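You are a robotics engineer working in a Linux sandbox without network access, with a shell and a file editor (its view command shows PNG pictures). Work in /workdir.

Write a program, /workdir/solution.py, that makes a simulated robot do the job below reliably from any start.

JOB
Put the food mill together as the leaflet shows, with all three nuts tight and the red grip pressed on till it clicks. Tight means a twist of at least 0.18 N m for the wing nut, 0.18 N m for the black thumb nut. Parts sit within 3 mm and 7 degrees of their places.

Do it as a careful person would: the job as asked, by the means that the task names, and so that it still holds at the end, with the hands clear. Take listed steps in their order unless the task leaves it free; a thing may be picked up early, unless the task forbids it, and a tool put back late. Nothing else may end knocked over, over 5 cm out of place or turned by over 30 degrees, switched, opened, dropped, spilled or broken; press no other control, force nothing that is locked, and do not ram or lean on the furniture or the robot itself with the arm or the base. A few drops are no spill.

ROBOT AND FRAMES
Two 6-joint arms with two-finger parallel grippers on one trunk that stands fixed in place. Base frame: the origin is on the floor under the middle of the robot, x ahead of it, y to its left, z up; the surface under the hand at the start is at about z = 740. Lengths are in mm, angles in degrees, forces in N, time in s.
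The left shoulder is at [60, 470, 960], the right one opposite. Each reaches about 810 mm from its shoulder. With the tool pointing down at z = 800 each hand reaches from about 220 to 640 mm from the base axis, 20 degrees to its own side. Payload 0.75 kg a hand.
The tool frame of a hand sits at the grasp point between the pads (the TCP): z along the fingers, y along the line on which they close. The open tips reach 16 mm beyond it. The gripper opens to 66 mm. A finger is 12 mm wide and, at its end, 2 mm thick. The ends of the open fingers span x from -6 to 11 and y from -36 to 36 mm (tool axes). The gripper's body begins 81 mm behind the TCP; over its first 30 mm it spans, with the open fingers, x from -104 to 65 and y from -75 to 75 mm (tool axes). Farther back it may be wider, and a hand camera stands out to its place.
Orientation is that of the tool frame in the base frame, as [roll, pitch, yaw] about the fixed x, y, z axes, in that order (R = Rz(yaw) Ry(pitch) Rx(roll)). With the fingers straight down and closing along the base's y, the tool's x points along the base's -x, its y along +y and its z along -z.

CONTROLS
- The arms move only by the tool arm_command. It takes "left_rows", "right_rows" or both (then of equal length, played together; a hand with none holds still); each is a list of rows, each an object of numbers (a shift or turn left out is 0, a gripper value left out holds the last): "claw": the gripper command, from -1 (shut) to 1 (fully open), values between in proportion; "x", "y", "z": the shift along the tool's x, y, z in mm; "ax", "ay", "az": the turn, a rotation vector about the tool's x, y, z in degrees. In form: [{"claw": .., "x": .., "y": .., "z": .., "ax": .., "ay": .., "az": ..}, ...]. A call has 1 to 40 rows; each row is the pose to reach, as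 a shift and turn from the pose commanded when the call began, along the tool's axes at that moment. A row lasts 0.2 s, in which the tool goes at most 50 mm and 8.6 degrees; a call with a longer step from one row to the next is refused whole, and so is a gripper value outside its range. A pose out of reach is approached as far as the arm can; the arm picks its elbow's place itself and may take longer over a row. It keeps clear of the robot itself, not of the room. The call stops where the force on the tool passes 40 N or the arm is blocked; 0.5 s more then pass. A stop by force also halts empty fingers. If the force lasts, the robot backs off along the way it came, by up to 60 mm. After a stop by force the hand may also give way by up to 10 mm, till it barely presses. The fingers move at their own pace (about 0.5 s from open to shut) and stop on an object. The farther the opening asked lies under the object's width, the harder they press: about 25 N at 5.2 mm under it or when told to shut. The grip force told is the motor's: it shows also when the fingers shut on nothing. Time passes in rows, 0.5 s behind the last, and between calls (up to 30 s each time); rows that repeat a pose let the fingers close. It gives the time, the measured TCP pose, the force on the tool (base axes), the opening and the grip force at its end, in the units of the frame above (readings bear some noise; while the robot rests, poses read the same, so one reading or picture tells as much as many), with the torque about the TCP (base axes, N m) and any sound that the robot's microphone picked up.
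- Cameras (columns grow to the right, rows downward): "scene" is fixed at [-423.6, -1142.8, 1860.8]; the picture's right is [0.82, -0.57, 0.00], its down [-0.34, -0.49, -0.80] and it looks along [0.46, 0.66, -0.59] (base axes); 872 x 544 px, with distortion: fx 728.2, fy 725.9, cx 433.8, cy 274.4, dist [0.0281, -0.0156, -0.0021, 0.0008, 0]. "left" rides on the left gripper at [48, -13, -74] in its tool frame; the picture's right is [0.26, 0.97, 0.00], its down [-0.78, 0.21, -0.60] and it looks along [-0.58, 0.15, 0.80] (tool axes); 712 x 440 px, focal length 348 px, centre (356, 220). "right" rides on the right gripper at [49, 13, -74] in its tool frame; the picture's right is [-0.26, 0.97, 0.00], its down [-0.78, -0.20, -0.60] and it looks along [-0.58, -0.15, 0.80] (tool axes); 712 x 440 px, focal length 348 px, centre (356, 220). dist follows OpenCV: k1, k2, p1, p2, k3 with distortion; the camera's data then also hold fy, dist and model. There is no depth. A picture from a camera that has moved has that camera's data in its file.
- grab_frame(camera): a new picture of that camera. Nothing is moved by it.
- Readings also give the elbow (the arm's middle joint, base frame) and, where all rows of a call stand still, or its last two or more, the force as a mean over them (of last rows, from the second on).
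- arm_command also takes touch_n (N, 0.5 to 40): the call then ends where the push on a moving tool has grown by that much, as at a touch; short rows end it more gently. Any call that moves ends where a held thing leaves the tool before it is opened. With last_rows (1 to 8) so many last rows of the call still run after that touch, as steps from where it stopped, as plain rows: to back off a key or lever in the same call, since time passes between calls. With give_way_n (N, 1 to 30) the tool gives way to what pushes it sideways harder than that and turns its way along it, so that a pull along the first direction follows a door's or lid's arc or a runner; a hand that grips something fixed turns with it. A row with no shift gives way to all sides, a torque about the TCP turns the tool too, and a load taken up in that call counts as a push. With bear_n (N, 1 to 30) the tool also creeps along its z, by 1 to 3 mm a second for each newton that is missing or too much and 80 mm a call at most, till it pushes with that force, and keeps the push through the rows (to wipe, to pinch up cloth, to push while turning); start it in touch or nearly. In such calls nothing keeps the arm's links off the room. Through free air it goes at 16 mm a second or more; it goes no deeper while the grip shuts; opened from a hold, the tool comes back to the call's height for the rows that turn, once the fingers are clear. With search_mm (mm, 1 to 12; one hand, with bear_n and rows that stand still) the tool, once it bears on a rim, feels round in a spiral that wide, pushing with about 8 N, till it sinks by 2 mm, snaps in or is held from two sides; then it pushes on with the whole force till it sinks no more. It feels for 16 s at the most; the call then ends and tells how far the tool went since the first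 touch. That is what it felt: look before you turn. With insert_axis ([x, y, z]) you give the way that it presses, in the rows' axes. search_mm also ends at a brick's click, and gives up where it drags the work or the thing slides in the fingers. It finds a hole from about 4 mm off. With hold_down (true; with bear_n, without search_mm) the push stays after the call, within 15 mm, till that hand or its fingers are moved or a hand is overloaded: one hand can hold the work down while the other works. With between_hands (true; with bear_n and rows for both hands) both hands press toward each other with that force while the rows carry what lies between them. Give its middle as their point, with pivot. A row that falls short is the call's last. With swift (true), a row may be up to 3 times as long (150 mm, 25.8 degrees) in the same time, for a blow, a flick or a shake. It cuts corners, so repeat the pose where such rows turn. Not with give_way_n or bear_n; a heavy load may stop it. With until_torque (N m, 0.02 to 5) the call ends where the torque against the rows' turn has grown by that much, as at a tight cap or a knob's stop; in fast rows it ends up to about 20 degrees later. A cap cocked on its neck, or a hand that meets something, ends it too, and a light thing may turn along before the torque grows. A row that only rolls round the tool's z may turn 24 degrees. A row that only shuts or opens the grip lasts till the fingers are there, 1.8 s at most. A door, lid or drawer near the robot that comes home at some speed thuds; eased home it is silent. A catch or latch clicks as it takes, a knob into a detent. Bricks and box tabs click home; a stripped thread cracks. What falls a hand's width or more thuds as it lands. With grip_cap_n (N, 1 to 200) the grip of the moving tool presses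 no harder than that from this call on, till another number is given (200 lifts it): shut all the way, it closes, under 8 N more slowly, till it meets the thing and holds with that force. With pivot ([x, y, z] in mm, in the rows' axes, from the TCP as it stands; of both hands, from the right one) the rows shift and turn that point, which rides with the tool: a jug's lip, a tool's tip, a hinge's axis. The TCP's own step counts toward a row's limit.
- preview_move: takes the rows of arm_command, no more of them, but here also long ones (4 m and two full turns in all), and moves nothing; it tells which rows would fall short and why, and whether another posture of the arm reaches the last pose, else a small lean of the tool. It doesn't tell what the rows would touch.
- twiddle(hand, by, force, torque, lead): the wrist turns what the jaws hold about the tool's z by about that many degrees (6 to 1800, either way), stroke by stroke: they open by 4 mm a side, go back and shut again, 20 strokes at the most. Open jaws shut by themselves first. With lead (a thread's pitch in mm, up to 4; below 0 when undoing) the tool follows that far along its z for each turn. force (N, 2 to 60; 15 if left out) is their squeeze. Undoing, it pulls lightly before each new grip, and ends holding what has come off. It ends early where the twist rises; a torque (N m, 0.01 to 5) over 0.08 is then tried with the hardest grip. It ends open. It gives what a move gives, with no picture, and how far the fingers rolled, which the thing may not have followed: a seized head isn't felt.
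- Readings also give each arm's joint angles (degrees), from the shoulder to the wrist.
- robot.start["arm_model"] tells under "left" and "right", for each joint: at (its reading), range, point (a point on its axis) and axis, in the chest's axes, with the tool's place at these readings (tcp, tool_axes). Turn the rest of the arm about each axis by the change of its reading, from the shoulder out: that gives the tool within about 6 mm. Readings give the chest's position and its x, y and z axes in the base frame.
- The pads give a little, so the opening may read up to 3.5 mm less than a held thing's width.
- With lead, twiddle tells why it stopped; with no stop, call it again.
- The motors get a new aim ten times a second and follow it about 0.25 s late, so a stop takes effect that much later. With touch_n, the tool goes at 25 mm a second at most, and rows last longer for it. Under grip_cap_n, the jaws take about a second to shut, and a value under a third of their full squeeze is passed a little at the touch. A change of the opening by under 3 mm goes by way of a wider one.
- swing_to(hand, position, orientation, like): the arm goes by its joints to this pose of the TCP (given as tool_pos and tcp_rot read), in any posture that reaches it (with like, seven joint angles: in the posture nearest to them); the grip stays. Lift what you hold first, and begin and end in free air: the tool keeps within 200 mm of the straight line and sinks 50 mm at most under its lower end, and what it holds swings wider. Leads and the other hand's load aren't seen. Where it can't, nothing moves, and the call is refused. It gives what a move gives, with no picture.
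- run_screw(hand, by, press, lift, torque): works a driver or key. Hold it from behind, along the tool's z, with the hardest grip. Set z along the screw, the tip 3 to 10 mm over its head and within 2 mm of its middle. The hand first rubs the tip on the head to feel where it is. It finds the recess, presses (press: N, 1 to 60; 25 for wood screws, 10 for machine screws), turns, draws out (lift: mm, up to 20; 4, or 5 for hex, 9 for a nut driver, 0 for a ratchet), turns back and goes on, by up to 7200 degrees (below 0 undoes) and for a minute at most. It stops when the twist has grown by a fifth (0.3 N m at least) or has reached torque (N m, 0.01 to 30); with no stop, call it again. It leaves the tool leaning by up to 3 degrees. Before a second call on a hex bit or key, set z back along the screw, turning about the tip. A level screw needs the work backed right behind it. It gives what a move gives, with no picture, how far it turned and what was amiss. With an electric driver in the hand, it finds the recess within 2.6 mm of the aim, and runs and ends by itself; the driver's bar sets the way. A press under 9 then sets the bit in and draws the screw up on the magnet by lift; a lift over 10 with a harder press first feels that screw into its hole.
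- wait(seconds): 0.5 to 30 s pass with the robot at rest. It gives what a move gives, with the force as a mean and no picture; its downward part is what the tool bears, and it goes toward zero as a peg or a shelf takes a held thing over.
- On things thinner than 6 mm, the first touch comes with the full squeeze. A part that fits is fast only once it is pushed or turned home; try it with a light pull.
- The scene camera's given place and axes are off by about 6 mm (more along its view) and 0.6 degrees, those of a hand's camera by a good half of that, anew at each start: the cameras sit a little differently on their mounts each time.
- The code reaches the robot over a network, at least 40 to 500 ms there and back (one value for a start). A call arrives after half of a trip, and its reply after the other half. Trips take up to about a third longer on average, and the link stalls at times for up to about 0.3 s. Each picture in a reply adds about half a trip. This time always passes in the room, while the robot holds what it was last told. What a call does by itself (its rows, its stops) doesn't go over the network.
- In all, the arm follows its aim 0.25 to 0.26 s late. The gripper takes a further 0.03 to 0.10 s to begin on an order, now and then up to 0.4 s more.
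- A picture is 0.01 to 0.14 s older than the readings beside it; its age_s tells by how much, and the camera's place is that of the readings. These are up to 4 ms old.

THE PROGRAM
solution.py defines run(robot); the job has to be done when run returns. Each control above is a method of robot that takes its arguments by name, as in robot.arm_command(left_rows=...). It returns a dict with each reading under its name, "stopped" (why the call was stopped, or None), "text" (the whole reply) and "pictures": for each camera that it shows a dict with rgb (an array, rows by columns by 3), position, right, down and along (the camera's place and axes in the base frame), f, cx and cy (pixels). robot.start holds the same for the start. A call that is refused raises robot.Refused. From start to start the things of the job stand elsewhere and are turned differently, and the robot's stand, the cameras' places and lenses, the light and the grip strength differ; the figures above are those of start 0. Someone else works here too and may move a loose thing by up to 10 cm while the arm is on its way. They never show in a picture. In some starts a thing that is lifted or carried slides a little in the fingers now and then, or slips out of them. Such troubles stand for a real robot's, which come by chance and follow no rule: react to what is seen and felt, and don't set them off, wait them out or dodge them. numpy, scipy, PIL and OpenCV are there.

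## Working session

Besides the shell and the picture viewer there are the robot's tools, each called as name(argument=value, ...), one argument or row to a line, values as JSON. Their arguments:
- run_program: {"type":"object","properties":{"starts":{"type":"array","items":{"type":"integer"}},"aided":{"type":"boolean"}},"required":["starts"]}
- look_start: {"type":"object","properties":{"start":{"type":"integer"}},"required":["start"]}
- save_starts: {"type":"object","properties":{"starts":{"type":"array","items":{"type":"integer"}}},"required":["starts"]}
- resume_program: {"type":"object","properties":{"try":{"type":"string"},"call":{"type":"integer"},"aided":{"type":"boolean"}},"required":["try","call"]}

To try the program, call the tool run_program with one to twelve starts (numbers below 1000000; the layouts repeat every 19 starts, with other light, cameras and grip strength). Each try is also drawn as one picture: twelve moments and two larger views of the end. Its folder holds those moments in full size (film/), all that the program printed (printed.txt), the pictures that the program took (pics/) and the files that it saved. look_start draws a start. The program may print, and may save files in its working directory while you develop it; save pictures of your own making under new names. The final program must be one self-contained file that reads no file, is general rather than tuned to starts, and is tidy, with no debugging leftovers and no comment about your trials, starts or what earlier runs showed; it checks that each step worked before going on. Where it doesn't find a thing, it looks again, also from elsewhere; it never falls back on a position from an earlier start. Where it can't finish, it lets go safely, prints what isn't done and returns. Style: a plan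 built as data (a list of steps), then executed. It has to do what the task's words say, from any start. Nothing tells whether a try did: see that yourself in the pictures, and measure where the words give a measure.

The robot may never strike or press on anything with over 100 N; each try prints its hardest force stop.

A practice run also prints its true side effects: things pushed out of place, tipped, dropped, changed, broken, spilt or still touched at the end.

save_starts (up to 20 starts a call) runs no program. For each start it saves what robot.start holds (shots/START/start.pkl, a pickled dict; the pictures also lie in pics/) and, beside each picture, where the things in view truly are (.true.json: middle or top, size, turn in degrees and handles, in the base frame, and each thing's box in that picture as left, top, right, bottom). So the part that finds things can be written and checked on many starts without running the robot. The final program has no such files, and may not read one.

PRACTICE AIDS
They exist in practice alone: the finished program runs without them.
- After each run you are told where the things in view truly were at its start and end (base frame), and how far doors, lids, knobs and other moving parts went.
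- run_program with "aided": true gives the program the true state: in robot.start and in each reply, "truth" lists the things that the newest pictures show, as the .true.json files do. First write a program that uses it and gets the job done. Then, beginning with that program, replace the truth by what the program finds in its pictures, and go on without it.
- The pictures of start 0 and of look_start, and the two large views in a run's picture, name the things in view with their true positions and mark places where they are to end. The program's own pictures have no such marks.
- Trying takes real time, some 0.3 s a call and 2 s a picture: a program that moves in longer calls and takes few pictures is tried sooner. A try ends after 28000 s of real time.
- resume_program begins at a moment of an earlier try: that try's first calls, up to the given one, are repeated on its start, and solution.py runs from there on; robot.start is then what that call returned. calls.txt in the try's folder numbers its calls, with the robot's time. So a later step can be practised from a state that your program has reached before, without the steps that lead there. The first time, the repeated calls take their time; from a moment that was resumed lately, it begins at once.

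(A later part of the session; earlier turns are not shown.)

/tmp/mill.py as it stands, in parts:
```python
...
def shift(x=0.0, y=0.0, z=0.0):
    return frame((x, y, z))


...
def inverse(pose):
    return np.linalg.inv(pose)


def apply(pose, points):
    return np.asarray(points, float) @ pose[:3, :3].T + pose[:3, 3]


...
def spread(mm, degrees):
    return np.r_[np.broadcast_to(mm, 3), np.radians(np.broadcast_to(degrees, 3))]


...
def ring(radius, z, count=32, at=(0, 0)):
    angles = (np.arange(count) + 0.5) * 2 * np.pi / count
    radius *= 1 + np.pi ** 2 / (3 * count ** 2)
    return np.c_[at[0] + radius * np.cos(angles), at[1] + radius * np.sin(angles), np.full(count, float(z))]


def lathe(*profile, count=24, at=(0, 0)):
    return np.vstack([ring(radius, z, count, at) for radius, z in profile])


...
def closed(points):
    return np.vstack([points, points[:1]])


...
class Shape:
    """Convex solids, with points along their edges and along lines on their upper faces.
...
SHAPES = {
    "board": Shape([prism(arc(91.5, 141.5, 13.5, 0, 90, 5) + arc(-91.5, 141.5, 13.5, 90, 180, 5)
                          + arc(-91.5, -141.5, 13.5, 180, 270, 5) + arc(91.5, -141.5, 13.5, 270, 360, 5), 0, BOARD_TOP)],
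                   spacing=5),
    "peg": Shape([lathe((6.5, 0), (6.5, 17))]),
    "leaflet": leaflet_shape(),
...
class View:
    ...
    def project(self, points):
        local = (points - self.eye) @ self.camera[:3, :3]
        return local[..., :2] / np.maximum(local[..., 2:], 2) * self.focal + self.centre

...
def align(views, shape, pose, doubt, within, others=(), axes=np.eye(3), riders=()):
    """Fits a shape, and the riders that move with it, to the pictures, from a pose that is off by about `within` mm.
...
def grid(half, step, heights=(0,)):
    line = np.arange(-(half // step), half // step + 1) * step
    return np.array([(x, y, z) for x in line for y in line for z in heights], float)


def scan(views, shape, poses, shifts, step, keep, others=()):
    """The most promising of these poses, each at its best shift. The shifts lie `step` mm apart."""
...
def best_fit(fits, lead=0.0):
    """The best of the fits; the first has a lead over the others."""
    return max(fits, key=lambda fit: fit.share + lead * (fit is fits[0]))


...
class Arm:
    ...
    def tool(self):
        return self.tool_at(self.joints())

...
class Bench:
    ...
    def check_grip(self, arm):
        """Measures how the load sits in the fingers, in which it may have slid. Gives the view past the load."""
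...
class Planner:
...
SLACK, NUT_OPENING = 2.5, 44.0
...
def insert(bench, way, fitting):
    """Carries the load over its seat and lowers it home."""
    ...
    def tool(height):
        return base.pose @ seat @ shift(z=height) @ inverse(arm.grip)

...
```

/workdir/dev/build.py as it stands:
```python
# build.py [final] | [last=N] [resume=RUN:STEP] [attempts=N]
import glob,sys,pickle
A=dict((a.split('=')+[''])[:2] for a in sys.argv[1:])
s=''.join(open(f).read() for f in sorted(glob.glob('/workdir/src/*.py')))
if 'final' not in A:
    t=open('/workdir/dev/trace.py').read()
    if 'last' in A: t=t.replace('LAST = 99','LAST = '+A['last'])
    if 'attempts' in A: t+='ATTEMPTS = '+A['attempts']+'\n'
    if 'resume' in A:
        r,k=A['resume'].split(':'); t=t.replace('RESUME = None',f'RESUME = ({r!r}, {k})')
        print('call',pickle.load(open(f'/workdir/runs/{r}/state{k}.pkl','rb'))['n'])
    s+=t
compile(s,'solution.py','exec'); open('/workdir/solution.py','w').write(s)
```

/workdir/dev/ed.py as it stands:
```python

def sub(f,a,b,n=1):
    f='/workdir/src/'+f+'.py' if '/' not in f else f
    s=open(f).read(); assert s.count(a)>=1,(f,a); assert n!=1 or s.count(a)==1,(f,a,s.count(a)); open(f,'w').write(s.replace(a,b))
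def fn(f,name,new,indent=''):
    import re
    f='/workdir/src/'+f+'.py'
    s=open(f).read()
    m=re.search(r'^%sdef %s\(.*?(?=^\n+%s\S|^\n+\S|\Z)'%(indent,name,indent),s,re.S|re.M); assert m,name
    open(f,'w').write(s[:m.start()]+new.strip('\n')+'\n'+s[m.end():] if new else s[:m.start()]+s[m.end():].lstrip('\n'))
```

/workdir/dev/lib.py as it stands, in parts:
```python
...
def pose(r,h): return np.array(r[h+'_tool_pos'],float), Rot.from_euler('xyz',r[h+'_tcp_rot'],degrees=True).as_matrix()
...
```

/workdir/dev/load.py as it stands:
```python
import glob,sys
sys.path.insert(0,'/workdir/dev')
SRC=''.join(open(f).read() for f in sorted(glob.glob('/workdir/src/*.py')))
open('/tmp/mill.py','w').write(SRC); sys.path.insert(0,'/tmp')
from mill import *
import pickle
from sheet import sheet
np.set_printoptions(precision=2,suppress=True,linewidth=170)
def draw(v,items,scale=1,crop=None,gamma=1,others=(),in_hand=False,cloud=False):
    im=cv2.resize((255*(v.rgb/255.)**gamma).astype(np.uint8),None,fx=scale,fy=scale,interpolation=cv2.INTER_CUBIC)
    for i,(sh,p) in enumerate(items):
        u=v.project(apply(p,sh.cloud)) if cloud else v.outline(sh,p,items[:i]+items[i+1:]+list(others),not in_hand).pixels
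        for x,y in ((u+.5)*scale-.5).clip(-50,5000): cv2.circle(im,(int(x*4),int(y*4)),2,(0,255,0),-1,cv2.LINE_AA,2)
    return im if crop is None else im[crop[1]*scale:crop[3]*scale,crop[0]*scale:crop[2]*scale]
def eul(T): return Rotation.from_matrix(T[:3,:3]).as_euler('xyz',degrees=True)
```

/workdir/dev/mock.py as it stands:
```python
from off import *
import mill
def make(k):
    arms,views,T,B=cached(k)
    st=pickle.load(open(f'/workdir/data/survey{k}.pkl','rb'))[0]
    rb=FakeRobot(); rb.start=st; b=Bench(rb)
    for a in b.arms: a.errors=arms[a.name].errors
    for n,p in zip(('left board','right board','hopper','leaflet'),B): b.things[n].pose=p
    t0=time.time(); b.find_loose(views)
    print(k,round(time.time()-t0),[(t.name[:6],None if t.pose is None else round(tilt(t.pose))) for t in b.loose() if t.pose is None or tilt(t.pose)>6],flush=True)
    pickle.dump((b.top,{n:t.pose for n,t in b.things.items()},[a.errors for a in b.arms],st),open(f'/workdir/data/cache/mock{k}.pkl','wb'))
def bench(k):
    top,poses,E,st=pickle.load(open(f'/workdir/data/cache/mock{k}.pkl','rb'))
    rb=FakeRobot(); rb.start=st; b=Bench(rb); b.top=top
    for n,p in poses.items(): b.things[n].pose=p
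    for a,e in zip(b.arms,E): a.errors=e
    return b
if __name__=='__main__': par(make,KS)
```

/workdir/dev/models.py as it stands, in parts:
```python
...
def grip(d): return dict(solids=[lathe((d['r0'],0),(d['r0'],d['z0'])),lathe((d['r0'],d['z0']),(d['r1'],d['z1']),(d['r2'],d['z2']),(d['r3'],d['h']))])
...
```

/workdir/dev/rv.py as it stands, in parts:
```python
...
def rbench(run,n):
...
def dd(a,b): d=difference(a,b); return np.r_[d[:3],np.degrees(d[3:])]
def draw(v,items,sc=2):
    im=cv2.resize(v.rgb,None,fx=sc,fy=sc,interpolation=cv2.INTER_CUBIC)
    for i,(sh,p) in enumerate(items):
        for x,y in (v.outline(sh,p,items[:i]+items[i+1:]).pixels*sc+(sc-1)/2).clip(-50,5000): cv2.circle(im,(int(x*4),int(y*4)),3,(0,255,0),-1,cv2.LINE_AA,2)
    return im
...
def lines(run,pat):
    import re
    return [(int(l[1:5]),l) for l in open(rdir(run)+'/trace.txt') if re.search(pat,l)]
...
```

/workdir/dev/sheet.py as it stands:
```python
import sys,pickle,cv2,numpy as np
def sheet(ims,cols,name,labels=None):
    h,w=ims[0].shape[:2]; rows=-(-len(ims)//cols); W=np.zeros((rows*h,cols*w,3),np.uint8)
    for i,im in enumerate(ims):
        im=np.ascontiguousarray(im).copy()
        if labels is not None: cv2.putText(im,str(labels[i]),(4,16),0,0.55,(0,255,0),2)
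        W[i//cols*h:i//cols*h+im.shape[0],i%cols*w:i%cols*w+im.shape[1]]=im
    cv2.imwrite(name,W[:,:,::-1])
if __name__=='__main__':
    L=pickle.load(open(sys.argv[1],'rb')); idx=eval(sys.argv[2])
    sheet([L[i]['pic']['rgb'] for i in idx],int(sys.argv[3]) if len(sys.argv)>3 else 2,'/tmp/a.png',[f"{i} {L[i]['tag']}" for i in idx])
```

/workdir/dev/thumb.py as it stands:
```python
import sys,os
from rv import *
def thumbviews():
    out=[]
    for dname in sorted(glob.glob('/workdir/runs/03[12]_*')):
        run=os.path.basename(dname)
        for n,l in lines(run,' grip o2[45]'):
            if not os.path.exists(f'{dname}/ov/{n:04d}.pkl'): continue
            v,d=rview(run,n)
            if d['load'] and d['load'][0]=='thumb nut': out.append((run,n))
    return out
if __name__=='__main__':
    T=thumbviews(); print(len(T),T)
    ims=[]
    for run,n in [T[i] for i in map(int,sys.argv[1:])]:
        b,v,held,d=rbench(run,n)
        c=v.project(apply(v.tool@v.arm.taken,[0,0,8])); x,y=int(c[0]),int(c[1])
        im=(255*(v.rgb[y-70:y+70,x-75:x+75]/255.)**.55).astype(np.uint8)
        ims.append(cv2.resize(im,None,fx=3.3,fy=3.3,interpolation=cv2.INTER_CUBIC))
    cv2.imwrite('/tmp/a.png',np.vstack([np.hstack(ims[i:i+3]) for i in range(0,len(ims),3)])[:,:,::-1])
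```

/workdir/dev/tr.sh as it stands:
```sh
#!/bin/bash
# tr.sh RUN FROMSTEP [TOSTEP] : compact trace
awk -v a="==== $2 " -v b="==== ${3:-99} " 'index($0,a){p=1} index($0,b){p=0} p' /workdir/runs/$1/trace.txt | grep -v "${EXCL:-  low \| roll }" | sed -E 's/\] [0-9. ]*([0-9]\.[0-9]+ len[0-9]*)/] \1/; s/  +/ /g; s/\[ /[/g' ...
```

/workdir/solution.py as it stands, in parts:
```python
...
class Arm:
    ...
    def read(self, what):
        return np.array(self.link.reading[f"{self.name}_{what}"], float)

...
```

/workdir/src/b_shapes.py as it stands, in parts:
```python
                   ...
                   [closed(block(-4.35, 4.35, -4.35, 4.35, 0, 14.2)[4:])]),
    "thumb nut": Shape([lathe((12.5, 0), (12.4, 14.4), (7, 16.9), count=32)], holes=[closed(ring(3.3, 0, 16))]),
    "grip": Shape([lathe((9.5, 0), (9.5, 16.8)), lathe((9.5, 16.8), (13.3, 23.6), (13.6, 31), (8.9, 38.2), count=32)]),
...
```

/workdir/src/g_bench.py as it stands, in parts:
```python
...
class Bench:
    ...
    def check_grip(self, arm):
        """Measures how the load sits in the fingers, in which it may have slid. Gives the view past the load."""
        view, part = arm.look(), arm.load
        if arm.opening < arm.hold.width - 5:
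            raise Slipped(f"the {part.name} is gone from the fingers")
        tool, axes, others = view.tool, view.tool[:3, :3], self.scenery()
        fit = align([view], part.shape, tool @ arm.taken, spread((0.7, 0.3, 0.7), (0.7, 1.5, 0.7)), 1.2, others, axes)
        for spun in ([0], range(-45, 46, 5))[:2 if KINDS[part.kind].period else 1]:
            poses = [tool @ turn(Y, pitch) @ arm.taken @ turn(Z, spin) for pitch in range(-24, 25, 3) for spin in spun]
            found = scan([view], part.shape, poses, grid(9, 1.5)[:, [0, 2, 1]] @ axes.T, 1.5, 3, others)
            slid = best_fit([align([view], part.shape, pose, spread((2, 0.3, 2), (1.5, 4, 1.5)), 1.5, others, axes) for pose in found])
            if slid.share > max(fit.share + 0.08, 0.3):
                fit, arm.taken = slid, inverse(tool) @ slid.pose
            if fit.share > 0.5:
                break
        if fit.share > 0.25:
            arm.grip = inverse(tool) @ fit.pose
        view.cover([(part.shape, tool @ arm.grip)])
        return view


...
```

View /tmp/a.png

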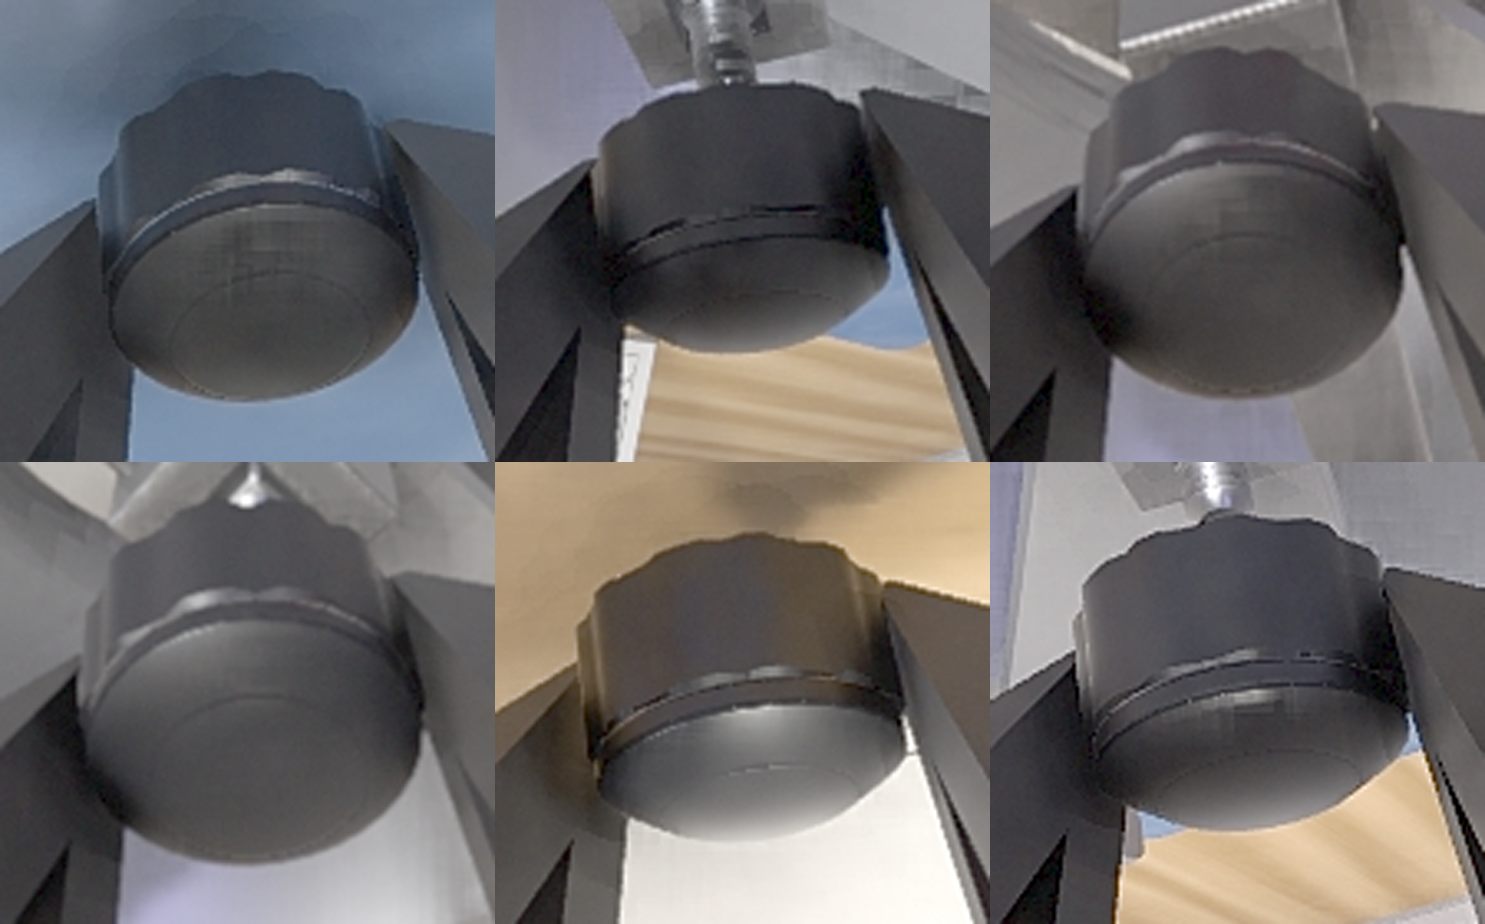

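```bash
cd /workdir/dev; cat > thumb2.py <<'E'
import sys,os,time
from thumb import *
T=thumbviews()[::2]
D=[]
for run,n in T:
    b,v,held,d=rbench(run,n)
    up=v.tool@v.arm.taken
    D.append((run,n,v,up))
def shape(p):
    r1,z1,r2,z2,r3,z3=p
    return Shape([lathe((r1,0),(r1,z1),count=32),lathe((r2,z1),(r2,z2),(r3,z3),(3,z3+.7),count=32)],holes=[closed(ring(3.3,0,16))])
def score(sh,starts=None,full=False):
    out=[]
    for i,(run,n,v,up) in enumerate(D):
        axes=v.tool[:3,:3]
        S=[starts[i]] if starts else scan([v],sh,[up],grid(6,.75)[:,[0,2,1]]@axes.T,.75,1)+[up]
        out.append(best_fit([align([v],sh,s,spread((2,.5,2),(.5,1,.5)),.8,[],axes) for s in S]))
    return out
p=np.array([12.5,12,12,14.4,7,16.6])
F=score(SHAPES['thumb nut']); print('old',np.mean([f.share for f in F]),np.mean([f.length for f in F]))
F=score(shape(p)); best=np.mean([f.share for f in F]); print('new',best,np.mean([f.length for f in F]))
for step in (.5,.3,.2,.1):
    for k in range(6):
        for s in (1,-1):
            while True:
                q=p.copy(); q[k]+=s*step
                G=score(shape(q),[f.pose for f in F]); m=np.mean([f.share for f in G])
                if m>best+.001: best,p,F=m,q,G
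                else: break
    print(step,p,best,flush=True)
print(np.array([np.r_[dd(inverse(v.tool)@f.pose@shift(z=7.5),inverse(v.tool)@up@shift(z=7.5))[[0,1,2,4]],f.share] for f,(run,n,v,up) in zip(F,D)]))
ims=[]
for i in (0,3,6,10,14,15):
    run,n,v,up=D[i]; c=v.project(apply(up,[0,0,8])); x,y=int(c[0]),int(c[1])
    v.rgb=(255*(v.rgb/255.)**.55).astype(np.uint8)
    ims.append(draw(v,[(shape(p),F[i].pose)],3)[3*y-210:3*y+210,3*x-225:3*x+225])
cv2.imwrite('/tmp/a.png',np.vstack([np.hstack(ims[i:i+3]) for i in range(0,len(ims),3)])[:,:,::-1])
E
export OMP_NUM_THREADS=1 OPENBLAS_NUM_THREADS=1; time python thumb2.py
```

```text
old 0.7465053572275431 296.43637857916025
new 0.6936799580779817 498.03822067500136
0.5 [12.  12.5 12.  14.4  8.5 16.6] 0.7582447269608543
0.3 [12.  12.2 12.  14.1  7.9 16.6] 0.774712530213671
0.2 [12.  12.2 12.  14.1  7.9 16.8] 0.7757265553917873
0.1 [12.  12.2 12.  14.1  7.9 16.8] 0.7757265553917873
[[-0.93  0.31 -1.94  0.01  0.81]
 [ 1.62  0.4  -3.17  0.24  0.8 ]
 [ 0.66  0.05 -0.74 -0.14  0.65]
 [ 0.25  0.52 -1.16  0.64  0.81]
 [ 0.28  0.39 -1.37  0.07  0.81]
 [ 1.31  0.36 -3.37  4.38  0.76]
 [-3.08 -0.41 -0.14  3.48  0.77]
 [ 0.13 -0.05 -0.44 -0.99  0.88]
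 [ 1.58  0.23 -3.16  1.68  0.82]
 [ 0.6   0.4  -3.17 -0.07  0.79]
 [ 0.9   0.28 -2.49  3.7   0.74]
 [ 1.24  0.41 -3.01 -0.47  0.78]
 [ 0.27  0.28 -2.84  0.28  0.77]
 [ 1.24  0.44 -2.34 -0.05  0.78]
 [ 0.72  0.16 -3.06 -1.78  0.68]
 [-0.27  0.15 -3.3  -0.18  0.78]
 [ 1.09 -0.   -2.04 -0.    0.59]
 [ 0.51  0.25 -2.12 -1.44  0.66]
 [ 2.04  0.56 -2.61 -0.43  0.87]
 [ 1.91  0.53 -2.57 -0.86  0.86]
 [ 0.74  0.11 -2.29 -0.84  0.79]
 [ 1.73  0.63 -3.14  0.5   0.81]
 [-0.37  0.24 -1.33 -0.94  0.79]
 [ 1.33  0.27 -2.1  -0.16  0.79]
 [ 0.8   0.42 -1.43  0.11  0.79]]
real	0m14.768s
user	0m14.567s
sys	0m0.360s
```

View /tmp/a.png

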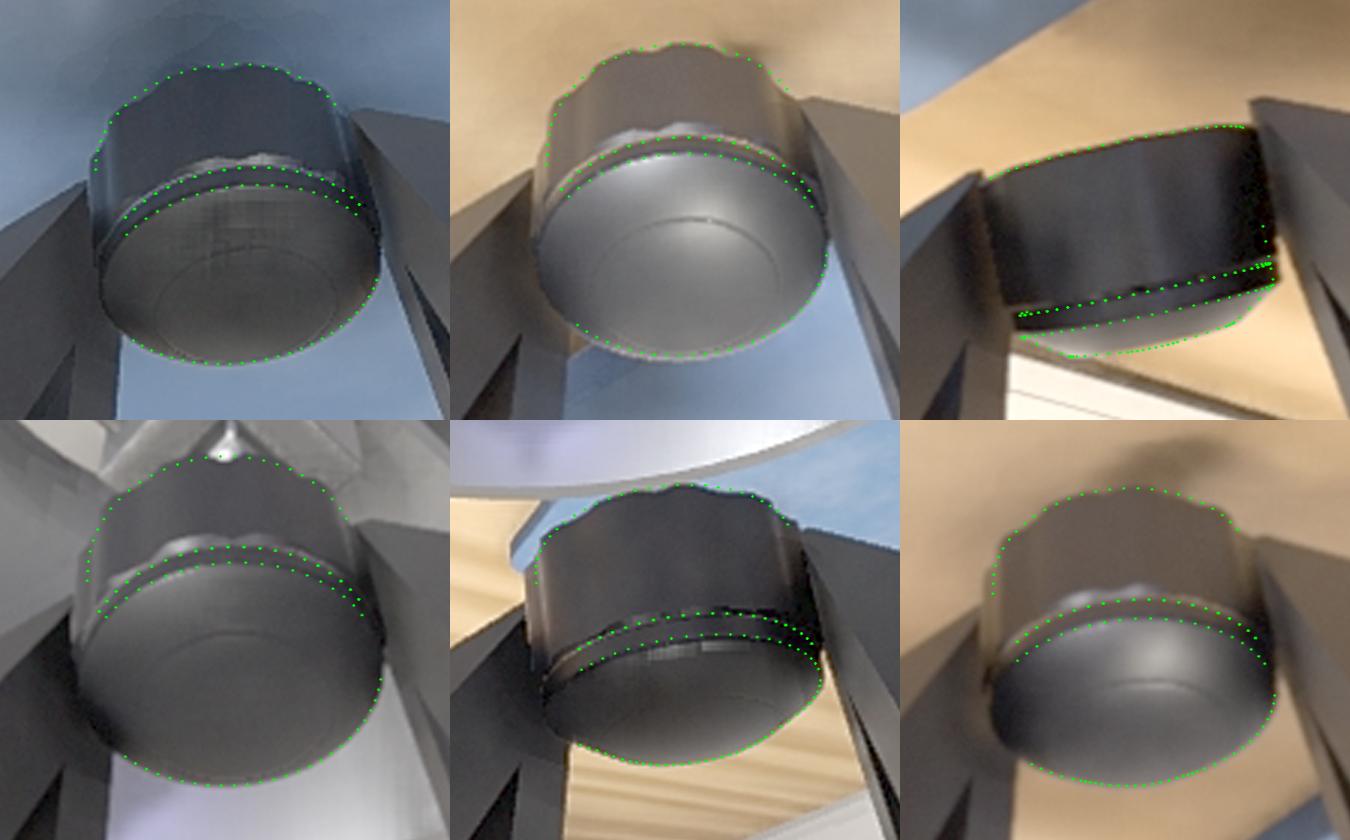

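```bash
cd /workdir; python - <<'E'
import sys; sys.path.insert(0,'dev')
from ed import *
sub('b_shapes','''    "thumb nut": Shape([lathe((12.5, 0), (12.4, 14.4), (7, 16.9), count=32)], holes=[closed(ring(3.3, 0, 16))]),''',
'''    "thumb nut": Shape([lathe((12.4, 0), (12.4, 12.4), count=32), lathe((12.3, 12.4), (12.3, 14.4), (8, 17), count=32)],
                       holes=[closed(ring(3.3, 0, 16))]),''')
sub('g_bench','''        fit = align([view], part.shape, tool @ arm.taken, spread((0.7, 0.3, 0.7), (0.7, 1.5, 0.7)), 1.2, others, axes)
''','''        fit = best_fit([align([view], part.shape, tool @ shift(x=x) @ arm.taken, spread((0.7, 0.3, 0.7), (0.7, 1.5, 0.7)), 1.2, others, axes)
                        for x in (0, -2, 2, -4, 4)], lead=0.03)
''')
E
cat > dev/grips.py <<'E'
import sys,os
from rv import *
pat=sys.argv[1]; kinds=sys.argv[2:]
for dname in sorted(glob.glob(f'/workdir/runs/{pat}')):
    run=os.path.basename(dname); taken=None; row=[]
    ev=sorted(lines(run,' grip o')+lines(run,r'\] take '),key=lambda e:e[0])
    for n,l in ev:
        if '] take ' in l:
            if row: print(run[:3]+'_'+run[9:],name,' | '.join(row))
            taken=None; row=[]; continue
        if not os.path.exists(f'{dname}/ov/{n:04d}.pkl'): continue
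        b,v,held,d=rbench(run,n); a=v.arm
        if not a.load or a.load.kind not in kinds: continue
        if taken is None: taken=first=a.taken; grip=a.grip
        a.taken,a.grip=taken,grip; a.look=lambda:v; name=a.load.kind
        try: b.check_grip(a)
        except Trouble: continue
        e=dd(a.grip@shift(z=a.hold.height),first@shift(z=a.hold.height))
        row.append('%4.1f %4.1f %3.0f%s'%(e[0],e[2],e[4],' ' if a.taken is taken else '*')); taken,grip=a.taken,a.grip
    if row: print(run[:3]+'_'+run[9:],name,' | '.join(row))
E
export OMP_NUM_THREADS=1 OPENBLAS_NUM_THREADS=1; cd dev; time python grips.py '03[12]_*' 'thumb nut'
```

```text
031_59 thumb nut -2.0  0.3   0  | -2.0  0.5   0  | -2.0  0.4   0 
031_61 thumb nut -4.0  1.2  14* | -4.2  1.5  13  | -4.1  1.4  13 
031_62 thumb nut -0.4 -0.2  -0  | -0.5  0.4   1  | -0.4  0.3   1 
031_63 thumb nut -1.8  0.9   1  | -1.7  0.7   1  | -1.7  0.7   1 
031_64 thumb nut -3.7  1.6   5* | -4.0  2.0   4  | -4.0  2.1   4 
031_74 thumb nut -1.5  0.5   0  | -1.5  0.6   0  | -1.5  0.5  -0 
031_75 thumb nut -0.5 -0.9  -0* | -0.5 -0.8  -0  | -0.4 -0.9  -0 
032_63 thumb nut -1.5  1.4   1* | -1.5  1.2   0  | -1.5  1.2   1 
032_77 thumb nut -1.2 -0.1  -0  | -1.1 -0.1  -0  | -1.1 -0.1  -0 
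032_84 thumb nut -0.4 -0.9  -1  | -0.4 -0.8  -2  | -0.4 -0.8  -1 
032_86 thumb nut -1.9 -0.4  -1  | -1.8 -0.4  -0  | -1.9 -0.3  -1 
032_87 thumb nut -0.3 -0.5  -1  | -0.3 -0.4  -1  | -0.3 -0.5  -1 
032_88 thumb nut  0.7 -0.1  -0  |  0.8 -0.3  -0  |  0.7 -0.1  -0 
032_90 thumb nut -0.1 -0.4  -1  | -0.2 -0.4  -1  | -0.1 -0.5  -1 
032_91 thumb nut  0.1 -0.4  -0  | -0.3  0.1   2 
032_91 thumb nut -1.5  0.7  -1* | -1.4  0.8  -1  | -1.4  0.7  -1 
032_92 thumb nut -0.2  0.5   1  | -0.1  0.4   1  | -0.1  0.5   1 
real	0m16.131s
user	0m15.604s
sys	0m0.692s
```

```bash
cd /workdir/dev; export OMP_NUM_THREADS=1 OPENBLAS_NUM_THREADS=1; (timeout 550 python grips.py '032_*' 'wing nut' grip > /tmp/g1.txt & sleep 2; timeout 550 python grips.py '032_*' bar crank sleeve disc paddle > /tmp/g2.txt; wait); sort -k2,2 -s /tmp/g1.txt /tmp/g2.txt | awk '{big=0; for(i=3;i<=NF;i++){v=$i+0; if(v>1.9||v<-1.9)big=1} if(big)print}' | cut -c1-120; cat /tmp/g1.txt /tmp/g2.txt | wc -l
```

```text
032_63 crank -0.5 -0.3  -1* | -3.2  4.5  -3* | -3.2  4.4  -3 
032_77 crank -0.8  0.4  -9* | -1.0  0.1  -9  | -1.0  0.4  -9 
032_84 crank -1.0  0.3  -0  | -1.1  0.7  -2  | -1.0  0.5  -1 
032_86 crank  1.2 -0.2  -2  |  0.5  0.4  -2* |  0.5  0.5  -1 
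032_87 crank -2.0  0.2  -0  | -2.1  0.6  -0  | -2.2  0.7  -0 
032_92 crank -1.0  0.2  -1  | -2.2  2.1  -2* | -2.1  1.8  -2 
032_63 grip -0.9  0.5  -1  | -0.8  0.5   1  | -2.0  2.4   1*
032_90 grip -1.6  2.2  -1* | -1.7  2.2  -0  | -1.6  2.1  -0 
032_91 grip  0.0 -0.7  -2  | -0.0 -0.6  -2 
032_92 grip -0.4  3.0   0* | -0.1  2.6   0  | -0.2  2.8   0 
032_77 sleeve  1.6  0.9  15* |  1.8  0.5  15  |  0.8 -3.1   1*
032_90 sleeve -0.2  0.3  -0  | -0.2  0.3  -0  | -0.3  2.0  -0*
032_63 wing nut  0.0 -0.1  -0  | -0.6  1.3  -1* | -0.6  1.2  -2 
032_77 wing nut -1.1  5.2  22* | -1.3  5.3  22  | -1.3  5.4  21 
032_90 wing nut -1.1  3.3  -1* | -1.1  3.2  -1  | -1.1  3.3  -1 
91
```

```bash
cd /workdir/dev; EXCL=XXX ./tr.sh 032_start77 4 5 | cut -c1-150 | head -30; cat ovs.py
```

```text
[142 303s] ==== 4 slip the sleeve on the shaft (cpu 52)
[146 314s] locate sleeve [425.4 425.7 749.9] t90 [2.8 2.5 0.1 0.3 1.1 0. ] 0.58 len844 | true-off [0.2 2.7 -1.2] tilt 90 z [736.0, 766.0]
[146 314s] take sleeve left cost 2.7 hold 31 tilt 48->42 open 38/38 to [395.3 29.6 810.2] t0
[150 324s] settle [-0.8 0.9 0.4]
[153 327s] grip o21.0 [1.6 -0.1 0.9 -0.4 14.8 -0.2] 0.65 len376
[156 335s] grip o21.0 [0.2 0. -0.3 -0. -0.1 -0. ] 0.69 len424
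[156 335s] track True [-0.8 0.6 -1. 0.1 0. -0.2] 0.75 len1277
[156 335s] on mill paddle [-0.3 -0.8 -0. 0. 0. -1.7] 0.31 len185
[157 337s] force left [9.4, -20.0, 2.0]
[159 338s] grip o21.0 [-1. -0.2 -3.6 -0.1 -14. -0. ] 0.66 len434
[159 338s] track True [0.8 0.2 0.7 0. -0. 0.2] 0.77 len1272
[159 338s] on mill paddle [-0.1 0.1 0. 0. 0. -0.2] 0.47 len228
[161 342s] settle [0.5 -0.2 0. ]
[162 344s] low [-0.6 -0.1 -2.1 0. 0. -0. ] z 142.8 F [1.8 -4.7 3.2]
[163 345s] low [-0.5 -0.3 1. -0.2 -0.1 -0.1] z 136.9 F [0.1 -1.7 3.4]
[164 347s] low [-0.4 -0.1 0.6 0. 0. 0. ] z 127.4 F [0.2 0.3 3.3]
[165 348s] low [1.1 -0.1 2.6 0. -0.2 0. ] z 120.5 F [-0.3 -2.2 2.8]
[166 350s] low [-0.3 -0. 0.5 -0. 0.2 0. ] z 109.4 F [-0.2 0.6 2.6]
[167 351s] low [0. 0. 0.4 0. 0.1 0.1] z 100.3 F [0.3 -0.4 3.8]
[168 353s] low [-0.1 0.5 0.4 -0.1 0. 0.2] z 91.3 F [0.3 -1.8 3.7]
[169 354s] low [-0.4 1. 0.1 0. 0.2 0.1] z 81.9 F [-0.1 0.5 2.7]
[170 356s] low [-0.4 -0.4 -0.8 -0. 0.2 0.1] z 72.1 F [1.3 -3.9 3.1]
[171 357s] low [-0.1 -0.3 1.2 -0.3 -0. -0.2] z 68.6 F [0.7 -3. 5.4]
[171 357s] lower -> -1.3 F [0.7 -3. 5.4]
[171 357s] let go sleeve [394.9 29.3 808.6] t0
[179 371s] mill True [-0.4 -0.4 -0.6 -0.1 0. 0.1] 0.46 len4260
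[179 371s] on mill paddle [-0.2 0.2 0. -0. -0. 0.6] 0.39 len1784
[179 371s] inspect sleeve [0.3 -0.2 -0.8 -0.2 -0.6 -150. ] 0.37 len376 | true-off [-3.7 1.2 -0.5] tilt 0 z [809.0, 851.0]
# ovs.py run:n[,n..] run:n ... [scale]   (n<0.. nearest recorded view at or before |n|; n* = that and the one before)
import sys,cv2,glob,os,pickle,numpy as np
sys.path.insert(0,'/workdir/dev')
from sheet import sheet
args=sys.argv[1:]; sc=float(args.pop()) if ':' not in args[-1] else .45
ims=[];lab=[]
for a in args:
    r,ns=a.split(':'); run=glob.glob(f'/workdir/runs/{r}')[0]; have=sorted({int(f[:4]) for f in os.listdir(run+'/ov')})
    for n in ns.split(','):
        ks=[h for h in have if h<=int(n.strip('*'))][-2 if '*' in n else -1:]
        for k in ks:
            f=f'{run}/ov/{k:04d}.jpg'
            im=cv2.imread(f)[:,:,::-1] if os.path.exists(f) else cv2.resize(cv2.imdecode(pickle.load(open(f[:-3]+'pkl','rb'))['rgb'],1),None,fx=2,fy=2)
            ims.append(cv2.resize(im,None,fx=sc,fy=sc,interpolation=cv2.INTER_AREA)); lab.append(f'{r[-2:]} {k}')
sheet(ims,min(len(ims),2 if sc>.4 else 3),'/tmp/a.png',lab)
```

```bash
cd /workdir; export OMP_NUM_THREADS=1 OPENBLAS_NUM_THREADS=1; cat dev/pl.py | head -60; cd dev; time timeout 500 python pl.py 3 9 13 2>&1 | tail -40 | cut -c1-170
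```

```text
from mock import *
def desc(w):
    if w is None: return 'None'
    t=w.start@w.grasp; e=w.target@w.grasp
    return f"{w.arm.name[0]} c{w.cost:.1f} h{w.hold.height:.0f} tilt{tilt(t@DOWN):.0f}->{tilt(e@DOWN):.0f} o{w.opening:.0f}/{w.release:.0f} to{w.target[:2,3].round()} t{tilt(w.target):.0f}"
def f(k,b=None):
    b=b or bench(k); out=[f'== {k}']; T0=time.time()
    def log(s): out.append(f'{time.time()-T0:5.1f} {s}')
    def relay(b,p,w):
        log(f'RELAY {p.name} @{p.pose[:2,3].round()} t{tilt(p.pose):.0f}: {desc(w)}')
        if w is None: raise Trouble('STUCK')
        p.pose=w.target if tilt(w.target)>40 else laid(p.shape,levelled(w.target),apply(w.target,p.shape.middle),b.boards())
    def slide(b,path):
        log(f'SLIDE {path[0,:2,3].round()} {heading(path[0,:3,0]):.0f} -> {path[-1,:2,3].round()} {heading(path[-1,:3,0]):.0f}'); b.move_mill(path[-1])
    class Done(Exception): pass
    def take(b,p,w):
        log(f'{p.name} @{p.pose[:2,3].round()} t{tilt(p.pose):.0f}: {desc(w)}'); p.pose,p.fitted=w.target,True; raise Done
    mill.relay,mill.slide_hopper,mill.take=relay,slide,take; b.locate=lambda p:None
    try:
        for s in PLAN[1:-1]:
            try: s.action(b,*s.fittings)
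            except Done: pass
            if s.action is screw_on:
                F=s.fittings[0]; n=b.things[F.part]; n.pose=n.pose@shift(z=-F.thread)
                st=[upright_strain(a,[n.pose[:3,3]+40*Z])[0] for a in b.arms]; arm=b.arms[np.argmin(st)]
                log(f'  turn {arm.name} {min(st):.1f}')
                if F.base=='crank':
                    t=plan_post(b,b.other(arm),frame(n.pose[:3,3]+23*Z)@DOWN); log(f'  post {t[:3,3].round()} strain {b.other(arm).strain(t[None])[0]:.1f}')
    except Exception as e:
        import traceback; log('FAIL '+(repr(e) if isinstance(e,Trouble) else traceback.format_exc()[-500:]))
    print('\n'.join(out),flush=True)
if __name__=='__main__': par(f,[int(a) for a in sys.argv[1:]] or KS)
  6.7   turn right 0.0
  6.9 second wing nut @[559. -88.] t1: r c4.4 h4 tilt42->42 o30/30 to[404. 155.] t0
  6.9   turn left 0.0
  7.2 crank @[ 661. -158.] t8: r c3.9 h7 tilt34->42 o36/36 to[409.  50.] t0
  7.3 thumb nut @[ 322. -149.] t2: r c1.0 h8 tilt22->21 o42/42 to[409.  50.] t0
  7.3   turn left 0.0
  7.5   post [339.  47. 882.] strain 0.2
  7.9 grip @[ 474. -356.] t1: r c2.4 h27 tilt42->42 o43/43 to[424. 116.] t0
== 3
  2.8 RELAY first wing nut @[304.  68.] t1: l c2.7 h4 tilt22->21 o30/30 to[550. 300.] t0
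  3.4 SLIDE [437. 101.] -0 -> [417.  61.] -10
  4.0 disc @[365. 314.] t1: l c0.2 h11 tilt1->0 o30/30 to[417.  61.] t0
  4.8 paddle @[519. 458.] t1: l c0.2 h62 tilt1->0 o28/28 to[417.  61.] t0
  5.4 sleeve @[649. 203.] t1: l c1.4 h31 tilt29->28 o38/38 to[417.  61.] t0
  5.8 bar @[ 479. -302.] t7: r c2.8 h4 tilt32->28 o38/38 to[417.  61.] t0
  7.5 first wing nut @[ 331. -314.] t2: r c1.1 h4 tilt7->7 o30/30 to[398. -44.] t0
  7.5   turn right 0.0
  7.9 second wing nut @[550. 300.] t0: l c0.9 h4 tilt0->0 o30/30 to[435. 165.] t0
  7.9   turn left 0.0
  7.9 crank @[543. -87.] t2: r c2.0 h7 tilt28->28 o36/36 to[417.  61.] t0
  8.0 thumb nut @[ 349. -127.] t2: r c1.5 h8 tilt29->28 o42/42 to[417.  61.] t0
  8.0   turn left 0.0
  8.2   post [347.  61. 882.] strain 0.3
  8.3 grip @[290. 137.] t1: l c0.2 h27 tilt7->7 o43/43 to[472. 100.] t0
== 13
  1.0 RELAY crank @[290. -28.] t0: r c3.0 h12 tilt14->14 o36/36 to[ 325. -192.] t0
  1.7 SLIDE [425.  14.] -5 -> [385.  34.] -5
  2.6 disc @[285. 228.] t12: l c0.4 h11 tilt6->7 o30/30 to[385.  34.] t0
  2.9 paddle @[374. 409.] t11: l c0.2 h62 tilt11->0 o28/28 to[385.  34.] t0
  3.5 sleeve @[551. 340.] t1: l c0.5 h31 tilt8->7 o38/38 to[385.  34.] t0
  3.6 bar @[ 541. -437.] t1: r c2.0 h4 tilt14->14 o38/38 to[385.  34.] t0
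  5.3 first wing nut @[ 657. -311.] t1: r c1.7 h10 tilt22->21 o47/47 to[376. -72.] t0
  5.3   turn right 0.0
  5.8 second wing nut @[ 397. -274.] t0: r c4.0 h4 tilt42->42 o30/30 to[394. 140.] t0
  5.8   turn left 0.0
  5.9 crank @[ 325. -192.] t0: r c1.2 h7 tilt14->14 o36/36 to[385.  34.] t0
  6.0 thumb nut @[ 653. -252.] t3: r c1.2 h8 tilt19->21 o42/42 to[385.  34.] t0
  6.0   turn left 0.0
  6.2   post [415. -30. 877.] strain 0.0
  6.4 grip @[ 274. -129.] t1: r c0.2 h27 tilt1->0 o43/43 to[362. -30.] t0
real	0m15.061s
user	0m22.825s
sys	0m0.431s
```

```bash
cd /workdir; python dev/build.py attempts=4 && python -c "import ast;ast.parse(open('solution.py').read())"
```

```text
(no output)
```

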